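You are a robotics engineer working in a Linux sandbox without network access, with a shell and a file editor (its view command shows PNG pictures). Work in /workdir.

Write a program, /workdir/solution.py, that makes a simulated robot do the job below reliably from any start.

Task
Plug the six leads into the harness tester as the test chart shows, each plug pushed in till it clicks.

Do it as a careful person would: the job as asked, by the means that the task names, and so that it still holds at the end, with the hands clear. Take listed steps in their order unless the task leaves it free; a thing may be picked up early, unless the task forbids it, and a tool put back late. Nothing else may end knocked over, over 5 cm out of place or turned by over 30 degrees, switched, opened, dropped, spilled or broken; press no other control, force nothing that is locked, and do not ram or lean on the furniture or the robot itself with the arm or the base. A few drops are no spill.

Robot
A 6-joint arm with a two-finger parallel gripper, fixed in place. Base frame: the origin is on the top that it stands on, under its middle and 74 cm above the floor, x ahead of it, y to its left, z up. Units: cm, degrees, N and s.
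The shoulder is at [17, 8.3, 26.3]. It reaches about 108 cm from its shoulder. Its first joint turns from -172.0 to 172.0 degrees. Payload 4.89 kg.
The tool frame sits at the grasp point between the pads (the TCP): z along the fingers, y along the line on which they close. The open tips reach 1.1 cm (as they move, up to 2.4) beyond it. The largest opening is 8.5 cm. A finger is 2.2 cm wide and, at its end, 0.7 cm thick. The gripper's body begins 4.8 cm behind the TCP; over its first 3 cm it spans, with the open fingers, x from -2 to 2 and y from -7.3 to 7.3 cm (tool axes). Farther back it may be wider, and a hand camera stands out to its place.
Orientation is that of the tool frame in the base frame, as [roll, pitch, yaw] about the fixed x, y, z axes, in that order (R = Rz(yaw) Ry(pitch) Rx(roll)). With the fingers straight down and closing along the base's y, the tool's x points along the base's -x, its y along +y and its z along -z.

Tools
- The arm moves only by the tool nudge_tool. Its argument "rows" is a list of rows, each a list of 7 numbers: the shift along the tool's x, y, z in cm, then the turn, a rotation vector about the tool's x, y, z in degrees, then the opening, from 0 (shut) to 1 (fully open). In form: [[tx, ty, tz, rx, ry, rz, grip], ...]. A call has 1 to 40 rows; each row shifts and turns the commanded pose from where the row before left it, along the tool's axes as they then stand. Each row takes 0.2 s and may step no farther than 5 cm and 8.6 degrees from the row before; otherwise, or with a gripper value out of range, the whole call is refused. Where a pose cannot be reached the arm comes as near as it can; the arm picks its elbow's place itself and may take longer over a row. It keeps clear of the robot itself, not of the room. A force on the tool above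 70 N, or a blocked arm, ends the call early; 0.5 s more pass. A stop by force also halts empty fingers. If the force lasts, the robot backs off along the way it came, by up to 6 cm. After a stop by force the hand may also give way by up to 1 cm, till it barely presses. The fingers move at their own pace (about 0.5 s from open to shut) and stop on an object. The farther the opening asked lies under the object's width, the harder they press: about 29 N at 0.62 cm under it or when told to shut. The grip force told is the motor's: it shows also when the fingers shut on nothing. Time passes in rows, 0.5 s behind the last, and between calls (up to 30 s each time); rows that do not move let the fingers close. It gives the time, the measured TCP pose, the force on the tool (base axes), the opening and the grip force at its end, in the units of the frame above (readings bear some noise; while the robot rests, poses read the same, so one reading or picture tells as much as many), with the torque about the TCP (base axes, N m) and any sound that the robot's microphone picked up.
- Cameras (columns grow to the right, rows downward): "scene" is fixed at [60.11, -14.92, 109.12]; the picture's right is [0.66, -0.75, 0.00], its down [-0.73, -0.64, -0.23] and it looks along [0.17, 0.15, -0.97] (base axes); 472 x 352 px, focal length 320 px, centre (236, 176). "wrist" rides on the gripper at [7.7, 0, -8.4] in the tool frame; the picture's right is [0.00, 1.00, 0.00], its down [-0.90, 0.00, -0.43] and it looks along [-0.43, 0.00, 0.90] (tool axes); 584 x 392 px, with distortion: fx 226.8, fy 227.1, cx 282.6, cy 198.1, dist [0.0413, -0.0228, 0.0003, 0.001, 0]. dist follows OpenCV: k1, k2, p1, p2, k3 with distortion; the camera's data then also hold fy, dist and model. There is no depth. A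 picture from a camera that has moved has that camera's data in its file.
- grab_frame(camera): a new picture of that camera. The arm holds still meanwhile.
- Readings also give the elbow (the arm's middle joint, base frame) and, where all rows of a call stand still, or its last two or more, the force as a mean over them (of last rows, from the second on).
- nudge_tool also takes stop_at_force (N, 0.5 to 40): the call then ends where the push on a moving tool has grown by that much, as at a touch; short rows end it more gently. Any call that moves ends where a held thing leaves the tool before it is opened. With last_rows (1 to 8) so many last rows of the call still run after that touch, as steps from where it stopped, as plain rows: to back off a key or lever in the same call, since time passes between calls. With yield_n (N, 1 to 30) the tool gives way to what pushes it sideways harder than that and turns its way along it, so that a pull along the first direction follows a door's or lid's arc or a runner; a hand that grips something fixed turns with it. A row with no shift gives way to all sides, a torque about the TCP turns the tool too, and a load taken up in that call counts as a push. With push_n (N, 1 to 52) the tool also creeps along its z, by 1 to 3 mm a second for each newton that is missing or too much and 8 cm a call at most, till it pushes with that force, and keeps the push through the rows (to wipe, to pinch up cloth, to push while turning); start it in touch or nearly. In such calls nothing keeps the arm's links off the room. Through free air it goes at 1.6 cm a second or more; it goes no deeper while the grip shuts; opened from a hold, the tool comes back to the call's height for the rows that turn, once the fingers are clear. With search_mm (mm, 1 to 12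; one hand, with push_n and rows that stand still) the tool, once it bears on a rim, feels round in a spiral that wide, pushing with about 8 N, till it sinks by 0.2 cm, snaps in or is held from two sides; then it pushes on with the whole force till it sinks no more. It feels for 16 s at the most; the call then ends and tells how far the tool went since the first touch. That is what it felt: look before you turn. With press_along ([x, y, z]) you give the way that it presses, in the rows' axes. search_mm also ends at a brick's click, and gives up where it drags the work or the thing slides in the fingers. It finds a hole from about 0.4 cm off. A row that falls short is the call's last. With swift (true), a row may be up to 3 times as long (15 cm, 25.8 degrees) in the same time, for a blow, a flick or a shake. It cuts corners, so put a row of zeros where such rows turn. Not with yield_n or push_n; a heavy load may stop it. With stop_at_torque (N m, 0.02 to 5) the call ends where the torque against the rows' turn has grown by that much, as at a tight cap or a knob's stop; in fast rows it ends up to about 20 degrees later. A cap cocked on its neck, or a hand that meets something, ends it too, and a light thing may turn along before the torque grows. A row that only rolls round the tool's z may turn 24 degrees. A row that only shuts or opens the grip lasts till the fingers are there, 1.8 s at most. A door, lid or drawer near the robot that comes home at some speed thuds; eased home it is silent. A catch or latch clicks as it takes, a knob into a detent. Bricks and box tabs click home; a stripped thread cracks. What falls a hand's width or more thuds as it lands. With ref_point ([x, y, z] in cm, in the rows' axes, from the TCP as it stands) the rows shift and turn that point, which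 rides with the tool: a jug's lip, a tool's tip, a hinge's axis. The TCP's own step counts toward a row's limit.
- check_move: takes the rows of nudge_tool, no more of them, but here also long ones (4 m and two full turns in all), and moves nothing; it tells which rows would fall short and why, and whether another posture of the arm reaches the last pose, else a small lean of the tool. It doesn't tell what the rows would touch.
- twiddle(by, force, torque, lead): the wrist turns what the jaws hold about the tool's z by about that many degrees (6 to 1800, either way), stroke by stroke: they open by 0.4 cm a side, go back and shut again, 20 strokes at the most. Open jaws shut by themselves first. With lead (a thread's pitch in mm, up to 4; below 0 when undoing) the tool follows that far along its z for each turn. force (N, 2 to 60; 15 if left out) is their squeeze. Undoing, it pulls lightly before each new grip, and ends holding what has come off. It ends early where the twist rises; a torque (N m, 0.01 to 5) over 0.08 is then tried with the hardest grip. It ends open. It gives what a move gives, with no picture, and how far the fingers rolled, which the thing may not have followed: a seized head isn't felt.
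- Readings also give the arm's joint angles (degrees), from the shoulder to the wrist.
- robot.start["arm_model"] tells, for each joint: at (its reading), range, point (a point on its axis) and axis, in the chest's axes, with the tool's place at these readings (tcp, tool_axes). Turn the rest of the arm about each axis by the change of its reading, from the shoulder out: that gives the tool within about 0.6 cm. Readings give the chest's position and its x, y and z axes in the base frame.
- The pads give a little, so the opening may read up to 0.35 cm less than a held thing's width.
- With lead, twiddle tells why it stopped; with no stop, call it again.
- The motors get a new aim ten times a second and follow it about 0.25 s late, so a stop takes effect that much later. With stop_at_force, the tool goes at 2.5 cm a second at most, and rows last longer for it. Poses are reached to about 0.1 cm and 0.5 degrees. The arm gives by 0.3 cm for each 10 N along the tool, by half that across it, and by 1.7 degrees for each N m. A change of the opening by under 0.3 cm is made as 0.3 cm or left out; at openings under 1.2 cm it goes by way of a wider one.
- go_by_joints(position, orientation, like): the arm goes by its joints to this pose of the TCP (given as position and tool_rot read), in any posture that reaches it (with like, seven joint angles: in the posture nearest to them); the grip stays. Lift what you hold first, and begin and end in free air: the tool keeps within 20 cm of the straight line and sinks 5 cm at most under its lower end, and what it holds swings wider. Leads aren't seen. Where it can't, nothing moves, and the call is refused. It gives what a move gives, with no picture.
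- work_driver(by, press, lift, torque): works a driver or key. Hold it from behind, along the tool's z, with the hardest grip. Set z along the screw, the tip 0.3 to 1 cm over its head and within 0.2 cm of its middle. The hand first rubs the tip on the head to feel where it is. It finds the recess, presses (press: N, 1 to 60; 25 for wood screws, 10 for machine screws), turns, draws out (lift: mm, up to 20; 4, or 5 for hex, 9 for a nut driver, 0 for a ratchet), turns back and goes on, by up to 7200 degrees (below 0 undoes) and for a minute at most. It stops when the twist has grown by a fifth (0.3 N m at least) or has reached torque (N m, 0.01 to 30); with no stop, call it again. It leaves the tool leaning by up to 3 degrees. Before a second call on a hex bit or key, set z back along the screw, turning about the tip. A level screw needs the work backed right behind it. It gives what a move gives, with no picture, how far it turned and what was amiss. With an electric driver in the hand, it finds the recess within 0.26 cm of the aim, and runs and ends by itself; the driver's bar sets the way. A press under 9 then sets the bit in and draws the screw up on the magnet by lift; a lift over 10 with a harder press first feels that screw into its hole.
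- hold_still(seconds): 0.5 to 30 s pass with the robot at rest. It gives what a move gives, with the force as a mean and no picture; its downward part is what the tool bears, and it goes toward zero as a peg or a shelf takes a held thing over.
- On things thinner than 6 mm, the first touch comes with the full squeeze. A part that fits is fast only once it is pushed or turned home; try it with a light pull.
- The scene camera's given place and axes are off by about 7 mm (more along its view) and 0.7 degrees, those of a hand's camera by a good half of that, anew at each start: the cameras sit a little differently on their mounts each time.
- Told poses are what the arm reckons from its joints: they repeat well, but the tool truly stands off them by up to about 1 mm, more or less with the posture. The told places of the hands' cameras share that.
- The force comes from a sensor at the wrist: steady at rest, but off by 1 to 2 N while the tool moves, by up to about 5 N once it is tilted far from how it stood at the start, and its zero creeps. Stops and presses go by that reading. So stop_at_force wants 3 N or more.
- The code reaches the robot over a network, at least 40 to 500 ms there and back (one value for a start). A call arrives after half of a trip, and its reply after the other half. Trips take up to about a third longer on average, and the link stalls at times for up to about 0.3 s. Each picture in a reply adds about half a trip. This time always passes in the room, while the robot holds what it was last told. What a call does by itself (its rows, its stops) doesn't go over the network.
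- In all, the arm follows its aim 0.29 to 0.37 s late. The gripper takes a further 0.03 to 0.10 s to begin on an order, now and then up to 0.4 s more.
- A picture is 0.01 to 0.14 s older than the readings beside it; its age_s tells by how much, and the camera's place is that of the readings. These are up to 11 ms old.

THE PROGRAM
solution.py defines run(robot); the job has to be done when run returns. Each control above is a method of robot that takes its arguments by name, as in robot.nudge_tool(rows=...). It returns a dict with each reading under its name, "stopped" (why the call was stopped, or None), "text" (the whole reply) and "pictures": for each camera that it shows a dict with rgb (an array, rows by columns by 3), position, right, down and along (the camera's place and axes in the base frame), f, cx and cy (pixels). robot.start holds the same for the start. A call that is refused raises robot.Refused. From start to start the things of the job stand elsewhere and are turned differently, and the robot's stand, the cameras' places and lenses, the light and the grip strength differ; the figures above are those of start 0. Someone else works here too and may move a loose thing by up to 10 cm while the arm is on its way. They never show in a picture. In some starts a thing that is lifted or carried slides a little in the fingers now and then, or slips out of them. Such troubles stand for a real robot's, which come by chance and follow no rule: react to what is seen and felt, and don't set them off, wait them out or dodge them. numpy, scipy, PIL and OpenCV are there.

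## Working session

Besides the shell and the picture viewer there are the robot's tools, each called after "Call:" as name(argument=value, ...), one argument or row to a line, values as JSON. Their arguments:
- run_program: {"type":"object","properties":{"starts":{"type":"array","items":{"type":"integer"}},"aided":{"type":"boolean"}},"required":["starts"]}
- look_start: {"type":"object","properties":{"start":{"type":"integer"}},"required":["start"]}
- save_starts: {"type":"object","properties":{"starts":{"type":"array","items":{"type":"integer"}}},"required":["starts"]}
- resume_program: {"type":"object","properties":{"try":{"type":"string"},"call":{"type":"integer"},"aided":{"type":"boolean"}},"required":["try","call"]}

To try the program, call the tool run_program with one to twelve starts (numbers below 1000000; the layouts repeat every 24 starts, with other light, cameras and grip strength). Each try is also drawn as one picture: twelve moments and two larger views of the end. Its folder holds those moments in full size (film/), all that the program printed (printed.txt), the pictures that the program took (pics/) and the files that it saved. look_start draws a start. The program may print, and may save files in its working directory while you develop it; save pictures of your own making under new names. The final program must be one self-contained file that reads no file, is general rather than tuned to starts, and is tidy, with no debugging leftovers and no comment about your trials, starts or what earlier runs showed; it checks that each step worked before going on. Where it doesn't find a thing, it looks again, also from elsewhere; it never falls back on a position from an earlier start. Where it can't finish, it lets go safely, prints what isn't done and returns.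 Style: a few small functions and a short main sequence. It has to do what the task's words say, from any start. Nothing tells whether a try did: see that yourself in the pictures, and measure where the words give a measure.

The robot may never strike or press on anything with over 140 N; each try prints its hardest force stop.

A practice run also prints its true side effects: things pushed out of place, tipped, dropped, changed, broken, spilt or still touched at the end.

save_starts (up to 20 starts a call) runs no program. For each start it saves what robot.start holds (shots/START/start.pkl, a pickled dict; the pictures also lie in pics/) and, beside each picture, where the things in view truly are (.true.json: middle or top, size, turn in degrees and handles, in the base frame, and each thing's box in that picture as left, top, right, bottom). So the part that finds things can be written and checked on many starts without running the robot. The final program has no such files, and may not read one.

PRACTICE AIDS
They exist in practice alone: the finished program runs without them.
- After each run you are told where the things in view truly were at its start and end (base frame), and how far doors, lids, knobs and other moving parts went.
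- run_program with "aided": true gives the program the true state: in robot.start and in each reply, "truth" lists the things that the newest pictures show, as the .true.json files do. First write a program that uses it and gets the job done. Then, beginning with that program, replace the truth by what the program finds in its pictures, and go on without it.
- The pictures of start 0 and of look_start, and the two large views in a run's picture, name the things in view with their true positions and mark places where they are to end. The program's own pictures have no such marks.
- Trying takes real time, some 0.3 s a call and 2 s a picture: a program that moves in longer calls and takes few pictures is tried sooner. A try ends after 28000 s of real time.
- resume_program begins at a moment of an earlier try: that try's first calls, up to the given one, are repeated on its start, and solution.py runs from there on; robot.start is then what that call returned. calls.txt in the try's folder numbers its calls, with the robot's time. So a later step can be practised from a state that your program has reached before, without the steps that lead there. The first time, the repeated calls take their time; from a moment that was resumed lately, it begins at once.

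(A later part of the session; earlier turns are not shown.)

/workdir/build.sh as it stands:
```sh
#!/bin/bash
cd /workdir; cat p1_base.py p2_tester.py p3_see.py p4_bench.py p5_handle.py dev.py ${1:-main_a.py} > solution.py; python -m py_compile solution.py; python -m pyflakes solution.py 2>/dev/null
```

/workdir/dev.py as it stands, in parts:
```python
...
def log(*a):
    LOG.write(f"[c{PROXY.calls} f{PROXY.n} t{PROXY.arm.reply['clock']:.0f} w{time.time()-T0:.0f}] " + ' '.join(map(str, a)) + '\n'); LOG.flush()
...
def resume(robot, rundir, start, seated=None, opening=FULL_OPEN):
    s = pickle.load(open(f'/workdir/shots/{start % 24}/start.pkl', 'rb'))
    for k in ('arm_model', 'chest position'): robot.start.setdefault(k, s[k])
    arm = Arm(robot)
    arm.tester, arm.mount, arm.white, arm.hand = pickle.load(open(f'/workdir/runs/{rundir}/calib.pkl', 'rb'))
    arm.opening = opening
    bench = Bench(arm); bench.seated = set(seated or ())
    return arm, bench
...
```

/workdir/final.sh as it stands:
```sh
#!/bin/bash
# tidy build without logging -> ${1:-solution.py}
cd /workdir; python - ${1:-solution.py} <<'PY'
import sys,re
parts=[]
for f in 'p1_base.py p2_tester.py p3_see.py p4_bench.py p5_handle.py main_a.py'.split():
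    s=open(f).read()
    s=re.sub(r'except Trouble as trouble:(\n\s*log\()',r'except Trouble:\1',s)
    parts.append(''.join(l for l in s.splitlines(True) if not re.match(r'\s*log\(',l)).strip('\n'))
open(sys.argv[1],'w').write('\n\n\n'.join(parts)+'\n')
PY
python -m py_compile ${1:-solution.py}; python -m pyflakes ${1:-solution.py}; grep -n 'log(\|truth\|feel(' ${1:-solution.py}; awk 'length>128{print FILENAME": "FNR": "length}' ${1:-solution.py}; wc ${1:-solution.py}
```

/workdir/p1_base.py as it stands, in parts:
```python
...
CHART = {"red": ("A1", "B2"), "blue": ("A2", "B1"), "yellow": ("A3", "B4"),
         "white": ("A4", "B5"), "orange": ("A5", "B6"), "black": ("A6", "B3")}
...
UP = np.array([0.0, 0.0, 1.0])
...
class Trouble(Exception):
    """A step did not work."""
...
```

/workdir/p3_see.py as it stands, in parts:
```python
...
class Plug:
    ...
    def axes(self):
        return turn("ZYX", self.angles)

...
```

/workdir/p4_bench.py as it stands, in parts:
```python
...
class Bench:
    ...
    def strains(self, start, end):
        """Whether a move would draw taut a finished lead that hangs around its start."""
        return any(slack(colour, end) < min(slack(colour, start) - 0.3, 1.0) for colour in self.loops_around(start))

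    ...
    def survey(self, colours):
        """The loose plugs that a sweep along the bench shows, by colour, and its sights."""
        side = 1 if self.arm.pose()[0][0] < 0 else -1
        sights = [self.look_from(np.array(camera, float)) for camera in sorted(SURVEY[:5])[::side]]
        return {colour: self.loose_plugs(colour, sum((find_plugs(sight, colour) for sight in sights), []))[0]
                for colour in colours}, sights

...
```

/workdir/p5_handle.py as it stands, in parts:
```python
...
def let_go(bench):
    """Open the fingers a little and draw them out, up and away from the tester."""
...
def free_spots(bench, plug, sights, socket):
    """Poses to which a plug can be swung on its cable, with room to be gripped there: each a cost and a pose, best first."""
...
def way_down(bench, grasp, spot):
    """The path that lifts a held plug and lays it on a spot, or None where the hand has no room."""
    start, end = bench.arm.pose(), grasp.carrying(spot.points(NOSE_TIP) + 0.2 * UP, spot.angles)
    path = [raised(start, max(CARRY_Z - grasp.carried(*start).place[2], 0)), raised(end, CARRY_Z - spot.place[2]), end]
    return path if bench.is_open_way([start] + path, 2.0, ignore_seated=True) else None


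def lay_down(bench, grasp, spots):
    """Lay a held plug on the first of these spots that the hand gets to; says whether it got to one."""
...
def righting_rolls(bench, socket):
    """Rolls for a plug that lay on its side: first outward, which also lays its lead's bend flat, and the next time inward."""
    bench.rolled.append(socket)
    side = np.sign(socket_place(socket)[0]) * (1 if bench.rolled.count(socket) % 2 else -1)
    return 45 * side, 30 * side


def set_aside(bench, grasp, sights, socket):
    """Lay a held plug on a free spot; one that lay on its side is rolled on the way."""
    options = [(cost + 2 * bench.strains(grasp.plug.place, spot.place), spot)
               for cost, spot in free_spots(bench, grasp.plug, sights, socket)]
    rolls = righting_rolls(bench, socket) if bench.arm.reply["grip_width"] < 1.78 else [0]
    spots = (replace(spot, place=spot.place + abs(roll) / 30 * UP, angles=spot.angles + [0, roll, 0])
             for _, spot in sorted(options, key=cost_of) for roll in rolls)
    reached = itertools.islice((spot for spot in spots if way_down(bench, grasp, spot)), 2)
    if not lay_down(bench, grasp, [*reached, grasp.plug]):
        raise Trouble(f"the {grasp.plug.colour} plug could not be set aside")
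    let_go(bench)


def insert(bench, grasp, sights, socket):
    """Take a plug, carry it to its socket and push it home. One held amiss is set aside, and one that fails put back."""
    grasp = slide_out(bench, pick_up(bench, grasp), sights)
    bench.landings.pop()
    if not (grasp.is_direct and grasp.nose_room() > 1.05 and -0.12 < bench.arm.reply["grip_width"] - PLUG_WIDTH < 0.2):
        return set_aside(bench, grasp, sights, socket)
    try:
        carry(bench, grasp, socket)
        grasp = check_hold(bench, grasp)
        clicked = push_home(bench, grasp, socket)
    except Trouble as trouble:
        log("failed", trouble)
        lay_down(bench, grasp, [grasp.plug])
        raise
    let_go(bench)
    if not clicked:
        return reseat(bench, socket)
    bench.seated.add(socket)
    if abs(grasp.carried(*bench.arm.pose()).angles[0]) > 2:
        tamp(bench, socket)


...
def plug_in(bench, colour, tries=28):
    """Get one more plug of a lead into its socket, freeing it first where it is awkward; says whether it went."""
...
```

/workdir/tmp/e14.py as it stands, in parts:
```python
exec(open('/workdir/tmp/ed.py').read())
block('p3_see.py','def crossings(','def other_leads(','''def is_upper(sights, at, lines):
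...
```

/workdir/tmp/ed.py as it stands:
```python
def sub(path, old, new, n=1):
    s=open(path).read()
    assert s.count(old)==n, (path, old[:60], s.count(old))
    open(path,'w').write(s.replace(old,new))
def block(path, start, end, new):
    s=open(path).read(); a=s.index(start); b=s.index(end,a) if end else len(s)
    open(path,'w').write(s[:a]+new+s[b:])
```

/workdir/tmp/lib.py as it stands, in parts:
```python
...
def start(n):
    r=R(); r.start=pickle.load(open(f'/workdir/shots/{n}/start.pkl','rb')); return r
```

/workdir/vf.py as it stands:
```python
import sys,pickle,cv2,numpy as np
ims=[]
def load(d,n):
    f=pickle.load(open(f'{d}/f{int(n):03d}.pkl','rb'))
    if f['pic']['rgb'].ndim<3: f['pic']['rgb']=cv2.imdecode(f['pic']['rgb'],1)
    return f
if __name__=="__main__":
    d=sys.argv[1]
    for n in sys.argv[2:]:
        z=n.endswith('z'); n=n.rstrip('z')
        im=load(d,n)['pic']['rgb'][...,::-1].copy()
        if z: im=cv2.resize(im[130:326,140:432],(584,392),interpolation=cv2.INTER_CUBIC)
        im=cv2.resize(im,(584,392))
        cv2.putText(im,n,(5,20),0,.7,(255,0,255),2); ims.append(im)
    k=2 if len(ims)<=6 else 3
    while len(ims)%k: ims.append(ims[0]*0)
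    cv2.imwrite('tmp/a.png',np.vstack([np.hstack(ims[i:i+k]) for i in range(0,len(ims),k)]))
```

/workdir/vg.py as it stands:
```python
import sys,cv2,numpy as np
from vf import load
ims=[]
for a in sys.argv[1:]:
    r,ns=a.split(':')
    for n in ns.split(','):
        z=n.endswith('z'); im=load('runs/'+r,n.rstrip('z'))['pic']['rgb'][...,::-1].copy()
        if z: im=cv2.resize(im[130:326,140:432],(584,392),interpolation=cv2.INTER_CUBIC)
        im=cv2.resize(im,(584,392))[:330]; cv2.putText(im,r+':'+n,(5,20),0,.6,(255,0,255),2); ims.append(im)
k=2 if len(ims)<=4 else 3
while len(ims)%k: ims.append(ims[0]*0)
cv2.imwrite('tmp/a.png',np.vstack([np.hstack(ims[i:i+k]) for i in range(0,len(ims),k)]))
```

View /workdir/tmp/a.png

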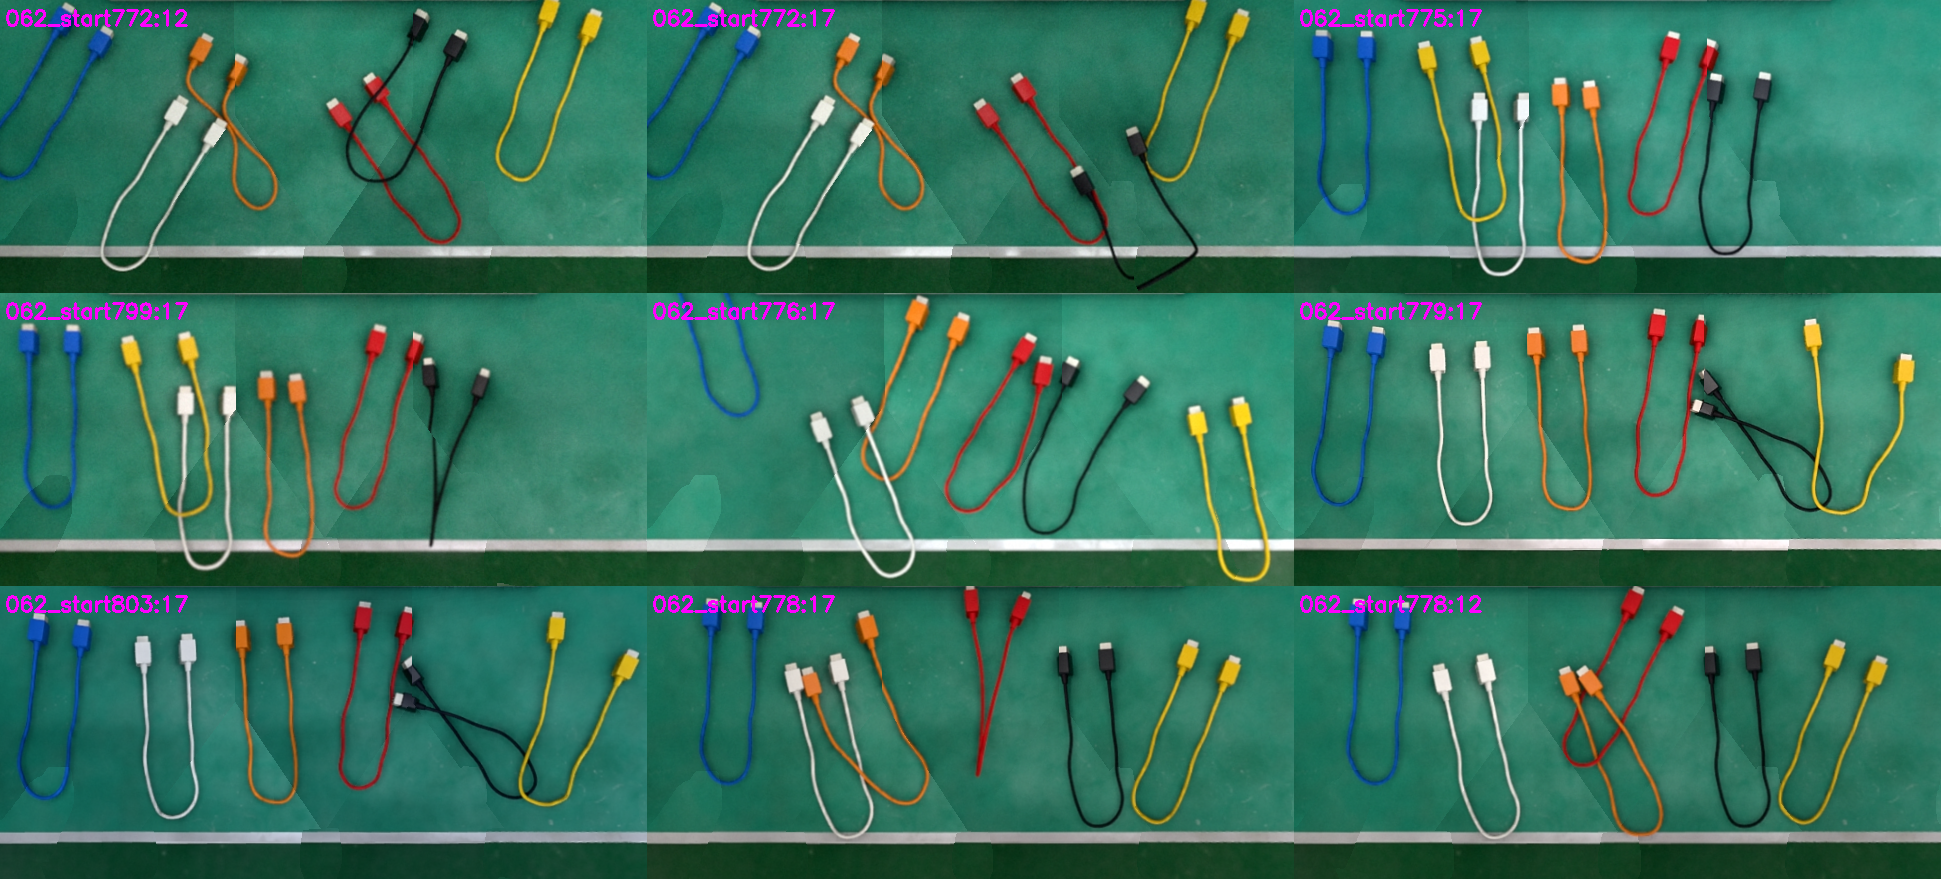

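```bash
cd /workdir && python - <<'E'
exec(open('/workdir/tmp/ed.py').read())
s=open('p5_handle.py').read()
i=s.index('def set_aside'); j=s.index('def insert(')
print(s[i:j])
sub('p5_handle.py',s[i:j],'''def narrowness(bench, plug, spot):
    """By how much a plug's lead would be spread too little, with the plug on some spot, for its bend to fall flat."""
    mates = [other for other in bench.loose[plug.colour] if np.linalg.norm(other.place - plug.place) > 1.6]
    return sum(max(15 - abs((spot.place - mate.place) @ plug.axes[:, 0]), 0) for mate in mates)


def set_aside(bench, grasp, sights, socket):
    """Lay a held plug on a free spot; one that lay on its side is rolled on the way, and laid well away from its mate."""
    plug, is_on_side = grasp.plug, bench.arm.reply["grip_width"] < 1.78
    options = [(cost + 2 * bench.strains(plug.place, spot.place) + 0.1 * is_on_side * narrowness(bench, plug, spot), spot)
               for cost, spot in free_spots(bench, plug, sights, socket)]
    rolls = righting_rolls(bench, socket) if is_on_side else [0]
    spots = (replace(spot, place=spot.place + abs(roll) / 30 * UP, angles=spot.angles + [0, roll, 0])
             for _, spot in sorted(options, key=cost_of) for roll in rolls)
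    reached = itertools.islice((spot for spot in spots if way_down(bench, grasp, spot)), 2)
    if not lay_down(bench, grasp, [*reached, plug]):
        raise Trouble(f"the {plug.colour} plug could not be set aside")
    let_go(bench)


''')
E
tail -qn1 runs/062_start799/calls.txt runs/062_start778/calls.txt runs/062_start772/calls.txt; grep -n "" runs/056_start488/calls.txt | sed -n '38,50p' | tr '\n' ';'
cat > main_y.py <<'E'
CASES = {115.7: ('061_start1015', 1015, 'yellow'), 109.2: ('059_start597', 597, 'yellow')}
def run(robot):
    for d, st, c in (('062_start799', 799, 'black'), ('062_start778', 778, 'red'), ('062_start772', 772, 'black')):
        CASES[float(open(f'/workdir/runs/{d}/calls.txt').read().strip().split('\n')[-2].split()[1])] = (d, st, c)
    d, st, colour = CASES[min(CASES, key=lambda t: abs(t - robot.start['clock']))]
    arm, bench = resume(robot, d, st)
    log(d, robot.start['clock'], CASES)
    bench.survey(CHART)
    for _ in range(2):
        if not plug_in(bench, colour, tries=6): break
    log('SEATED', bench.seated)
E
./build.sh main_y.py; tail -qn2 runs/062_start799/calls.txt runs/062_start778/calls.txt runs/062_start772/calls.txt
```

```text
def set_aside(bench, grasp, sights, socket):
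    """Lay a held plug on a free spot; one that lay on its side is rolled on the way."""
    options = [(cost + 2 * bench.strains(grasp.plug.place, spot.place), spot)
               for cost, spot in free_spots(bench, grasp.plug, sights, socket)]
    rolls = righting_rolls(bench, socket) if bench.arm.reply["grip_width"] < 1.78 else [0]
    spots = (replace(spot, place=spot.place + abs(roll) / 30 * UP, angles=spot.angles + [0, roll, 0])
             for _, spot in sorted(options, key=cost_of) for roll in rolls)
    reached = itertools.islice((spot for spot in spots if way_down(bench, grasp, spot)), 2)
    if not lay_down(bench, grasp, [*reached, grasp.plug]):
        raise Trouble(f"the {grasp.plug.colour} plug could not be set aside")
    let_go(bench)



53 126.8 s grab_frame
52 119.7 s grab_frame
52 114.3 s grab_frame
38:38 82.6 s nudge_tool;39:39 92.5 s nudge_tool;40:40 95.8 s nudge_tool;41:41 96.9 s nudge_tool;42:42 100.3 s nudge_tool;43:43 103.7 s nudge_tool;44:44 103.8 s grab_frame;45:45 105.5 s nudge_tool;46:46 105.6 s grab_frame;47:47 107.3 s nudge_tool;48:48 107.4 s grab_frame;49:49 109.0 s nudge_tool;50:50 109.1 s grab_frame;52 126.6 s nudge_tool
53 126.8 s grab_frame
51 119.6 s nudge_tool
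52 119.7 s grab_frame
51 114.3 s nudge_tool
52 114.3 s grab_frame
```

Call:
resume_program(
  try="060_start1015",
  call=44,
  aided=true,
)

```text
start 1015: the program ran to its end; ended at 330 s after 112 calls; force stops 0; side effects: none; picture: runs/063_start1015/film.png
truly, at the start (base frame, cm): red lead middle [82.0, 0.5, 0.3]; red plug middle [82.6, 12.6, 0.8], turned -15.0 degrees; blue lead middle [40.7, 0.7, 0.3]; blue plug middle [38.1, 12.8, 0.8], turned -1.0 degrees; blue plug middle [43.7, 12.7, 0.8], turned -1.0 degrees; yellow lead middle [99.2, -3.8, 0.5]; yellow plug middle [104.4, 7.4, 0.8], turned -38.0 degrees; yellow plug middle [108.8, 4.2, 0.8], turned -40.0 degrees; white lead middle [60.7, -7.1, 0.3]; white plug middle [57.9, 4.9, 0.8], turned 0.0 degrees; white plug middle [63.5, 4.9, 0.8], turned 0.0 degrees; orange lead middle [71.4, -5.4, 0.3]; orange plug middle [68.9, 6.8, 0.8], turned 2.0 degrees; orange plug middle [72.8, 6.5, 0.8], turned 7.0 degrees; black lead middle [103.5, -2.5, 0.4]
truly, at the end (base frame, cm): red lead middle [82.0, 0.5, 0.3]; blue lead middle [40.7, 0.7, 0.3]; blue plug middle [38.1, 12.8, 0.8], turned -1.0 degrees; blue plug middle [43.7, 12.7, 0.8], turned -1.0 degrees; yellow lead middle [54.0, -9.9, 1.7]; yellow plug middle [49.1, 2.5, 1.0], turned -49.0 degrees; yellow plug middle [65.0, -4.5, 1.1], turned 138.0 degrees; white lead middle [61.0, -5.8, 0.3]; white plug middle [62.2, 6.7, 0.8], turned -13.0 degrees; white plug middle [65.5, 5.1, 0.8], turned -11.0 degrees; orange lead middle [71.4, -5.4, 0.3]; black lead middle [88.9, -4.2, 0.3]
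```

```bash
cd /workdir; cut -c1-150 runs/063_start1015/log.txt | grep -v "socket\|\] aside \|\] out \|\] hold" | tail -n +2| head -40; python vg.py 063_start1015:12,16,20,24,28,31
```

```text
[c16 f8 t137 w18] plug yellow B4 [-21.17 -16.26   0.96] [  1.2 -15.4  -1.9] 0.87 0.64 TRUE d[-0.15  0.03  0.14] yaw -0 tilt 90 z [-0.1, 2.3]
[c20 f10 t142 w30] pull white nose 0.36 0.2 ['white'] [-17.7 -12.9   2.6] [-14.   0.   0.] lift 0.3 by [4.2 1.9]
[c24 f10 t158 w33] pinch 2.04
[c33 f13 t172 w42] plug yellow B4 [-21.17 -16.26   0.93] [  1.5 -16.   -3.1] 0.87 0.05 TRUE d[-0.15  0.04  0.17] yaw -0 tilt 90 z [-0.1, 2.3]
[c37 f13 t181 w44] grasp [  1.5 -16.   18.9] 2.75 run-up 0 0.05 1.6 True
[c39 f14 t182 w46] lay down [-10.9 -23.5   2.3] [-34.  45.   0.] True
[c50 f17 t207 w64] plug yellow B4 [-10.54 -23.34   1.06] [-51.5  20.2  -2.7] 0.84 0.31 TRUE d[-0.03  0.11  0.14] yaw 131 tilt 90 z [0.0, 2.3]
[c54 f17 t218 w67] grasp [-51.5  20.2  19.3] 2.75 run-up 0 0.31 1.6 True
[c58 f18 t222 w69] regrip [-54.  20.  -3.] 1.6
[c60 f19 t224 w72] lay down [-22.  -19.2   2.3] [-19. -45.   0.] True
[c70 f22 t246 w89] plug yellow B4 [-20.57 -19.16   0.8 ] [-12.5   0.    0. ] 0.81 0.05 TRUE d[-0.08  0.03  0.2 ] yaw 104 tilt 90 z [0.0, 1.9]
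[c74 f22 t254 w91] grasp [-12.5   0.   22. ] 2.75 run-up 0 0.05 1.6 True
[c76 f23 t255 w93] lay down [-11.3 -23.8   2.3] [-47.  45.   0.] True
[c86 f26 t279 w110] plug yellow A3 [-27.23 -16.74   0.8 ] [2.9 0.  0. ] 0.8 0.04 TRUE d[-0.12  0.01  0.2 ] yaw -33 tilt 90 z [0.0, 1.9]
[c90 f26 t287 w111] grasp [ 2.9  0.  22. ] 2.75 run-up 0 0.04 1.6 True
[c92 f27 t288 w113] lay down [-26.9 -21.8   1.8] [  4. -30.   0.] True
[c102 f30 t308 w126] plug yellow A3 [-26.48 -21.81   0.8 ] [-0.6  0.   0. ] 0.79 0.0 TRUE d[-0.07  0.08  0.2 ] yaw -1 tilt 90 z [0.0, 2.1]
[c106 f30 t316 w129] grasp [-0.6  0.  22. ] 2.75 run-up 0 0.0 1.6 True
[c108 f31 t317 w130] lay down [-26.4 -16.8   2.3] [-1. 45.  0.] True
[c112 f31 t330 w138] SEATED set()
```

View /workdir/tmp/a.png

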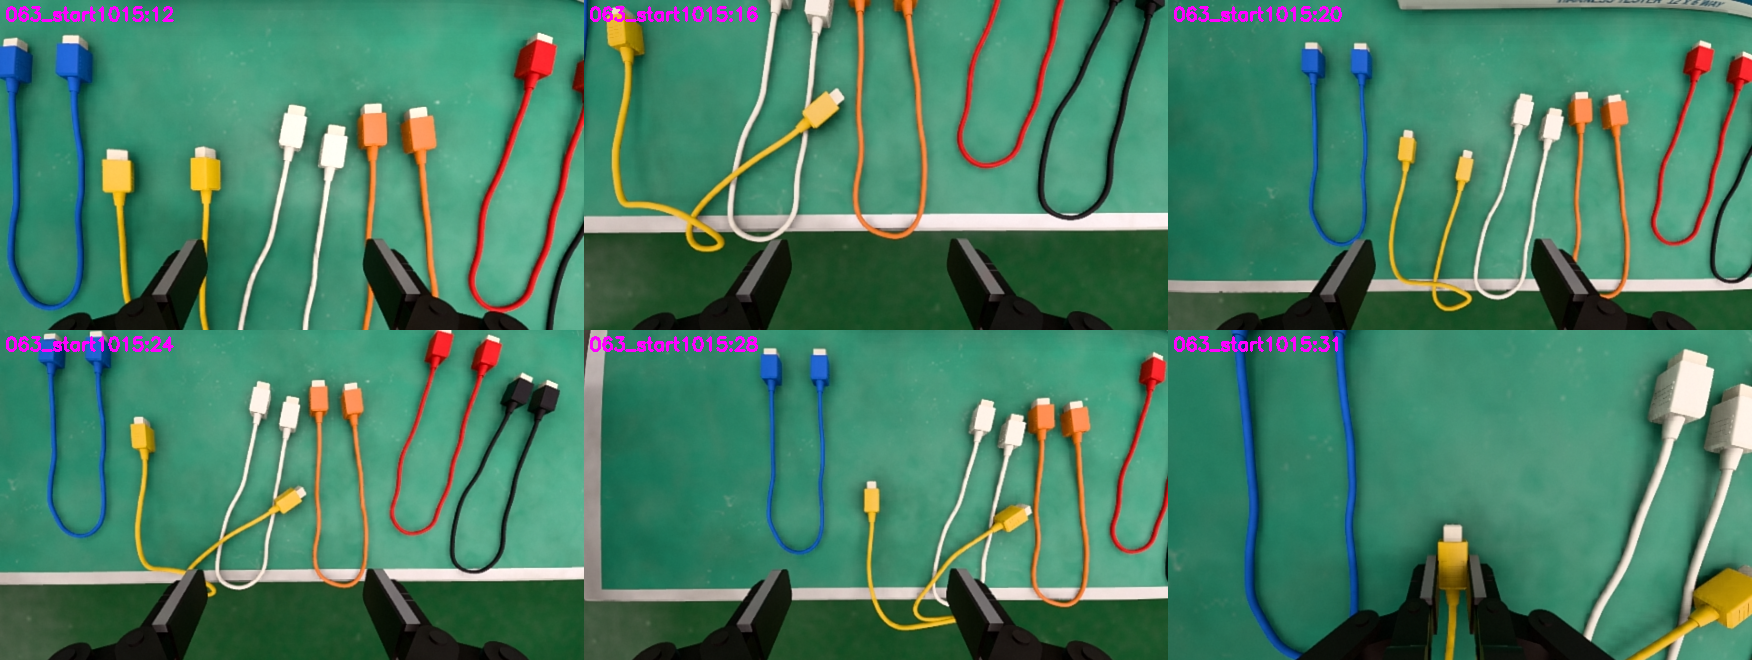

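```bash
cd /workdir && python - <<'E'
exec(open('/workdir/tmp/ed.py').read())
sub('p5_handle.py','''    mates = [other for other in bench.loose[plug.colour] if np.linalg.norm(other.place - plug.place) > 1.6]
''','''    mates = sorted(bench.loose[plug.colour], key=lambda other: np.linalg.norm(other.place - plug.place))[1:]
''')
E
./build.sh main_y.py
```

```text
(no output)
```

Call:
resume_program(
  try="062_start799",
  call=52,
  aided=true,
)

```text
start 799: the program ran to its end; ended at 403 s after 133 calls; force stops 0; side effects: none; picture: runs/064_start799/film.png
truly, at the start (base frame, cm): red lead middle [82.0, 0.5, 0.3]; red plug middle [82.6, 12.6, 0.8], turned -15.0 degrees; red plug middle [88.0, 11.7, 0.8], turned -17.0 degrees; blue lead middle [40.7, 0.7, 0.3]; blue plug middle [38.1, 12.8, 0.8], turned -1.0 degrees; blue plug middle [43.7, 12.7, 0.8], turned -1.0 degrees; yellow lead middle [99.2, -3.8, 0.5]; yellow plug middle [104.4, 7.4, 0.8], turned -38.0 degrees; yellow plug middle [108.8, 4.2, 0.8], turned -40.0 degrees; white lead middle [60.7, -7.1, 0.3]; white plug middle [57.9, 4.9, 0.8], turned 0.0 degrees; white plug middle [63.5, 4.9, 0.8], turned 0.0 degrees; orange lead middle [71.4, -5.4, 0.3]; orange plug middle [68.9, 6.8, 0.8], turned 2.0 degrees; orange plug middle [72.8, 6.5, 0.8], turned 7.0 degrees; black lead middle [103.5, -2.5, 0.4]
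truly, at the end (base frame, cm): red lead middle [79.8, 3.3, 0.3]; red plug middle [84.0, 15.2, 0.8], turned -27.0 degrees; red plug middle [88.0, 12.1, 0.8], turned -27.0 degrees; blue lead middle [40.7, 0.7, 0.3]; yellow lead middle [57.2, -0.3, 0.7]; yellow plug middle [58.3, 11.7, 0.8], turned -165.0 degrees; white lead middle [60.7, -7.1, 0.3]; white plug middle [57.9, 4.9, 0.8], turned 0.0 degrees; white plug middle [63.5, 4.9, 0.8], turned 0.0 degrees; orange lead middle [70.9, -5.4, 0.3]; orange plug middle [68.9, 6.8, 0.8], turned 2.0 degrees; orange plug middle [72.3, 6.6, 0.8], turned 2.0 degrees; black lead middle [80.1, 6.6, 2.5]; black plug middle [72.5, 18.1, 4.6], turned 0.0 degrees; black plug middle [87.9, 18.1, 4.6], turned 0.0 degrees; test chart middle [74.0, 43.5, 18.5], turned -4.0 degrees
A step failed at 274 s: the plug did not enter A6.
```

Call:
resume_program(
  try="062_start778",
  call=51,
  aided=true,
)

```text
start 778: the program ran to its end; ended at 294 s after 86 calls; force stops 0; side effects: none; picture: runs/065_start778/film.png
truly, at the start (base frame, cm): red lead middle [74.7, 4.6, 0.4]; red plug middle [77.8, 16.6, 0.8], turned -26.0 degrees; red plug middle [82.7, 14.1, 0.8], turned -28.0 degrees; blue lead middle [44.6, 2.7, 0.3]; blue plug middle [42.6, 15.0, 0.8], turned -4.0 degrees; blue plug middle [48.2, 14.6, 0.8], turned -4.0 degrees; yellow lead middle [102.3, -2.5, 0.3]; yellow plug middle [104.0, 9.8, 0.8], turned -21.0 degrees; yellow plug middle [109.2, 7.8, 0.8], turned -21.0 degrees; white lead middle [58.7, -4.3, 0.3]; white plug middle [53.3, 6.8, 0.8], turned 13.0 degrees; white plug middle [58.7, 8.1, 0.8], turned 13.0 degrees; orange lead middle [76.6, -4.4, 0.4]; orange plug middle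 [70.1, 6.5, 0.8], turned 21.0 degrees; orange plug middle [72.8, 6.5, 1.2], turned 36.0 degrees; black lead middle [92.1, -2.8, 0.3]
truly, at the end (base frame, cm): red lead middle [67.6, 9.9, 2.7]; red plug middle [51.5, 18.1, 4.6], turned 0.0 degrees; red plug middle [83.7, 18.1, 4.6], turned 0.0 degrees; blue lead middle [44.6, 2.7, 0.3]; blue plug middle [42.6, 15.0, 0.8], turned -4.0 degrees; blue plug middle [48.2, 14.6, 0.8], turned -4.0 degrees; yellow lead middle [102.3, -2.5, 0.3]; yellow plug middle [104.0, 9.8, 0.8], turned -21.0 degrees; yellow plug middle [109.2, 7.8, 0.8], turned -21.0 degrees; white lead middle [58.7, -4.3, 0.3]; white plug middle [53.1, 6.9, 0.8], turned 14.0 degrees; white plug middle [58.7, 8.1, 0.8], turned 13.0 degrees; orange lead middle [63.4, 0.1, 0.6]; orange plug middle [62.3, 13.4, 0.8], turned -163.0 degrees; orange plug middle [54.6, 8.8, 0.9], turned -156.0 degrees; black lead middle [92.4, -2.8, 0.3]
```

```bash
cd /workdir; for r in 064_start799 065_start778; do echo $r; cut -c1-150 runs/$r/log.txt | grep -v "socket\|\] aside \|\] out \|\] hold" | tail -n +2| head -30; done
```

```text
064_start799
[c16 f8 t150 w76] plug black A6 [ 14.17 -11.12   0.8 ] [5.4 0.  0. ] 0.67 0.07 TRUE d[ 0.1  -0.06  0.2 ] yaw -85 tilt 88 z [0.0, 2.0]
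[c20 f8 t159 w78] grasp [ 5.4  0.  40. ] 2.75 run-up 0 0.07 1.6 True
[c22 f9 t160 w79] lay down [  4.7 -19.3   2.3] [ 39. -45.   0.] True
[c32 f12 t185 w95] plug black A6 [  4.64 -18.89   0.8 ] [37.5  0.   0. ] 0.81 0.25 TRUE d[0.13 0.01 0.2 ] yaw 37 tilt 91 z [0.0, 1.9]
[c36 f12 t194 w97] grasp [37.5  0.  32. ] 2.75 run-up 0 0.25 1.95 True
[c43 f14 t213 w114] push A6 (0, 0, 0) [-0.02 -0.07 -0.05] 1.92 [] True [-0.  0.  0.]
[c45 f14 t218 w117] push A6 (0, 0, 0) [ 0.01 -0.07  0.16] 1.92 [] True [-0.  0.  0.]
[c47 f14 t223 w122] push A6 (0, 0, 0) [-0.03  0.1  -0.37] 1.92 [] True [-0.  0.  0.]
[c49 f14 t227 w125] push A6 (0, 0, 0) [ 0.08 -0.08  0.03] 1.92 [] True [-0. -4.  0.]
[c51 f14 t232 w128] push A6 (0, 0, 0) [ 0.   -0.06 -0.11] 1.92 [] True [-0.  4.  0.]
[c53 f14 t236 w131] push A6 (0, 0, 0) [-0.12 -0.05 -0.01] 1.92 [] True [-0.  0.  0.]
[c55 f14 t241 w134] push A6 (0, 0, 0) [ 0.13 -0.05 -0.13] 1.92 [] True [-0.  0.  0.]
[c57 f14 t246 w137] push A6 (0, 0, 0) [ 0.06 -0.09  0.54] 1.92 [] True [-0.  0.  0.]
[c59 f14 t250 w140] push A6 (0, 0, 0) [-0.02 -0.1  -0.49] 1.92 [] True [-0.  0.  0.]
[c61 f14 t255 w143] push A6 (0, 0, 0) [ 0.04 -0.07 -0.18] 1.92 [] True [-0. -8.  0.]
[c63 f14 t260 w146] push A6 (0, 0, 0) [ 0.01 -0.05 -0.03] 1.92 [] True [-0.  8.  0.]
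[c63 f14 t260 w146] failed the plug did not enter A6
[c64 f14 t262 w148] lay down [  4.7 -19.    0.8] [39.  0.  0.] True
[c66 f14 t274 w157] TROUBLE the plug did not enter A6
[c83 f21 t295 w169] plug black A6 [  3.98 -19.27   0.8 ] [34.2  0.   0. ] 0.78 0.8 TRUE d[0.07 0.09 0.2 ] yaw 34 tilt 90 z [0.0, 2.1]
[c87 f23 t300 w180] pull black nose 0.19 0.08 [] [  3.  -17.9   2.6] [34.  0.  0.] lift 0.3 by [-4.9 -1. ]
[c91 f23 t316 w183] pinch 2.16
[c92 f23 t320 w187] pull stopped p[ -1.75 -18.87   2.89] a[54.1  0.1  0.1] F[0.7 0.1 1.4] T[0.04 0.05 0.03] w2.16 []
[c102 f26 t335 w196] plug black A6 [  1.43 -19.49   0.8 ] [47.5  0.   0. ] 0.8 0.3 TRUE d[0.02 0.11 0.1 ] yaw 48 tilt 92 z [0.0, 1.8]
[c106 f26 t344 w199] grasp [47.5  0.  10. ] 2.75 run-up 0 0.3 1.89 True
[c113 f28 t364 w213] push A6 (0, 0, 0) [-0.04  0.65 -0.15] 1.89 ['snap'] True [-0.  0.  0.]
[c121 f31 t373 w219] plug black B3 [ 15.77 -13.82   0.8 ] [-52.8   0.    0. ] 0.83 0.09 TRUE d[-0.02  0.04  0.  ] yaw -52 tilt 90 z [0.0, 1.6]
[c125 f31 t382 w221] grasp [-52.8  -0.   22. ] 2.75 run-up 0 0.09 1.92 True
[c131 f33 t400 w237] push B3 (0, 0, 0) [-0.    0.79 -0.04] 1.92 ['snap'] True [-0.  0.  0.]
[c133 f33 t403 w238] SEATED {'A6', 'B3'}
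065_start778
[c16 f8 t140 w67] plug red A1 [ 0.13 -2.82  0.8 ] [5.3 0.  0. ] 0.74 0.13 TRUE d[-0.12  0.    0.2 ] yaw -99 tilt 90 z [0.0, 1.9]
[c20 f8 t148 w69] grasp [ 5.3  0.  22. ] 2.75 run-up 0 0.13 1.6 True
[c22 f9 t150 w72] lay down [-13.1 -21.3   2.3] [ 53. -45.   0.] True
[c33 f12 t179 w92] plug red A1 [-12.94 -20.39   0.8 ] [63.3  0.   0. ] 0.77 0.25 TRUE d[0.04 0.07 0.2 ] yaw 63 tilt 90 z [0.0, 2.1]
[c37 f12 t188 w95] grasp [63.3  0.  32. ] 2.75 run-up 0 0.25 1.6 True
[c41 f13 t192 w97] regrip [66.  0.  0.] 1.64
[c43 f14 t194 w99] lay down [ -1.8 -24.7   2.3] [69. 45.  0.] True
[c53 f17 t218 w113] plug red A1 [ -2.06 -24.79   0.8 ] [68.6  0.   0. ] 0.86 0.13 TRUE d[-0.04  0.07  0.  ] yaw 69 tilt 90 z [0.0, 1.6]
[c57 f17 t227 w115] grasp [68.6  0.  32. ] 2.75 run-up 0 0.13 1.88 True
[c65 f19 t254 w135] push A1 (0, 0, 0) [-0.05  0.82 -0.01] 1.88 ['snap'] True [-0.  0.  0.]
[c73 f22 t264 w140] plug red B2 [  0.81 -15.34   0.8 ] [-70.1   0.    0. ] 0.86 0.12 TRUE d[-0.07  0.12  0.  ] yaw -70 tilt 90 z [0.0, 1.6]
[c77 f22 t273 w143] grasp [-70.1   0.   22. ] 2.75 run-up 0 0.12 1.88 True
[c84 f24 t291 w157] push B2 (0, 0, 0) [-0.    0.82 -0.11] 1.92 ['snap'] True [-0.  0.  0.]
[c86 f24 t294 w158] SEATED {'B2', 'A1'}
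```

```bash
cd /workdir && ./final.sh && python tmp/unused.py; wc -l solution.py; ls
```

```text
 1805 11988 93927 solution.py
undefined set()
1805 solution.py
__pycache__
build.sh
data.py
dev.py
edge.py
final.sh
find0.py
geo0.py
geo1.py
geo2.py
lg.sh
lib0.py
main_a.py
main_x.py
main_y.py
ms.sh
old
p1_base.py
p2_tester.py
p3_see.py
p4_bench.py
p5_handle.py
pics
runs
seat.py
shots
sm.sh
sn.sh
so.sh
solution.py
start0
stats.py
tab.py
tm.py
tmp
tt.py
tv.py
vf.py
vg.py
vm.py
vp.py
python3.13: No module named pyflakes
```

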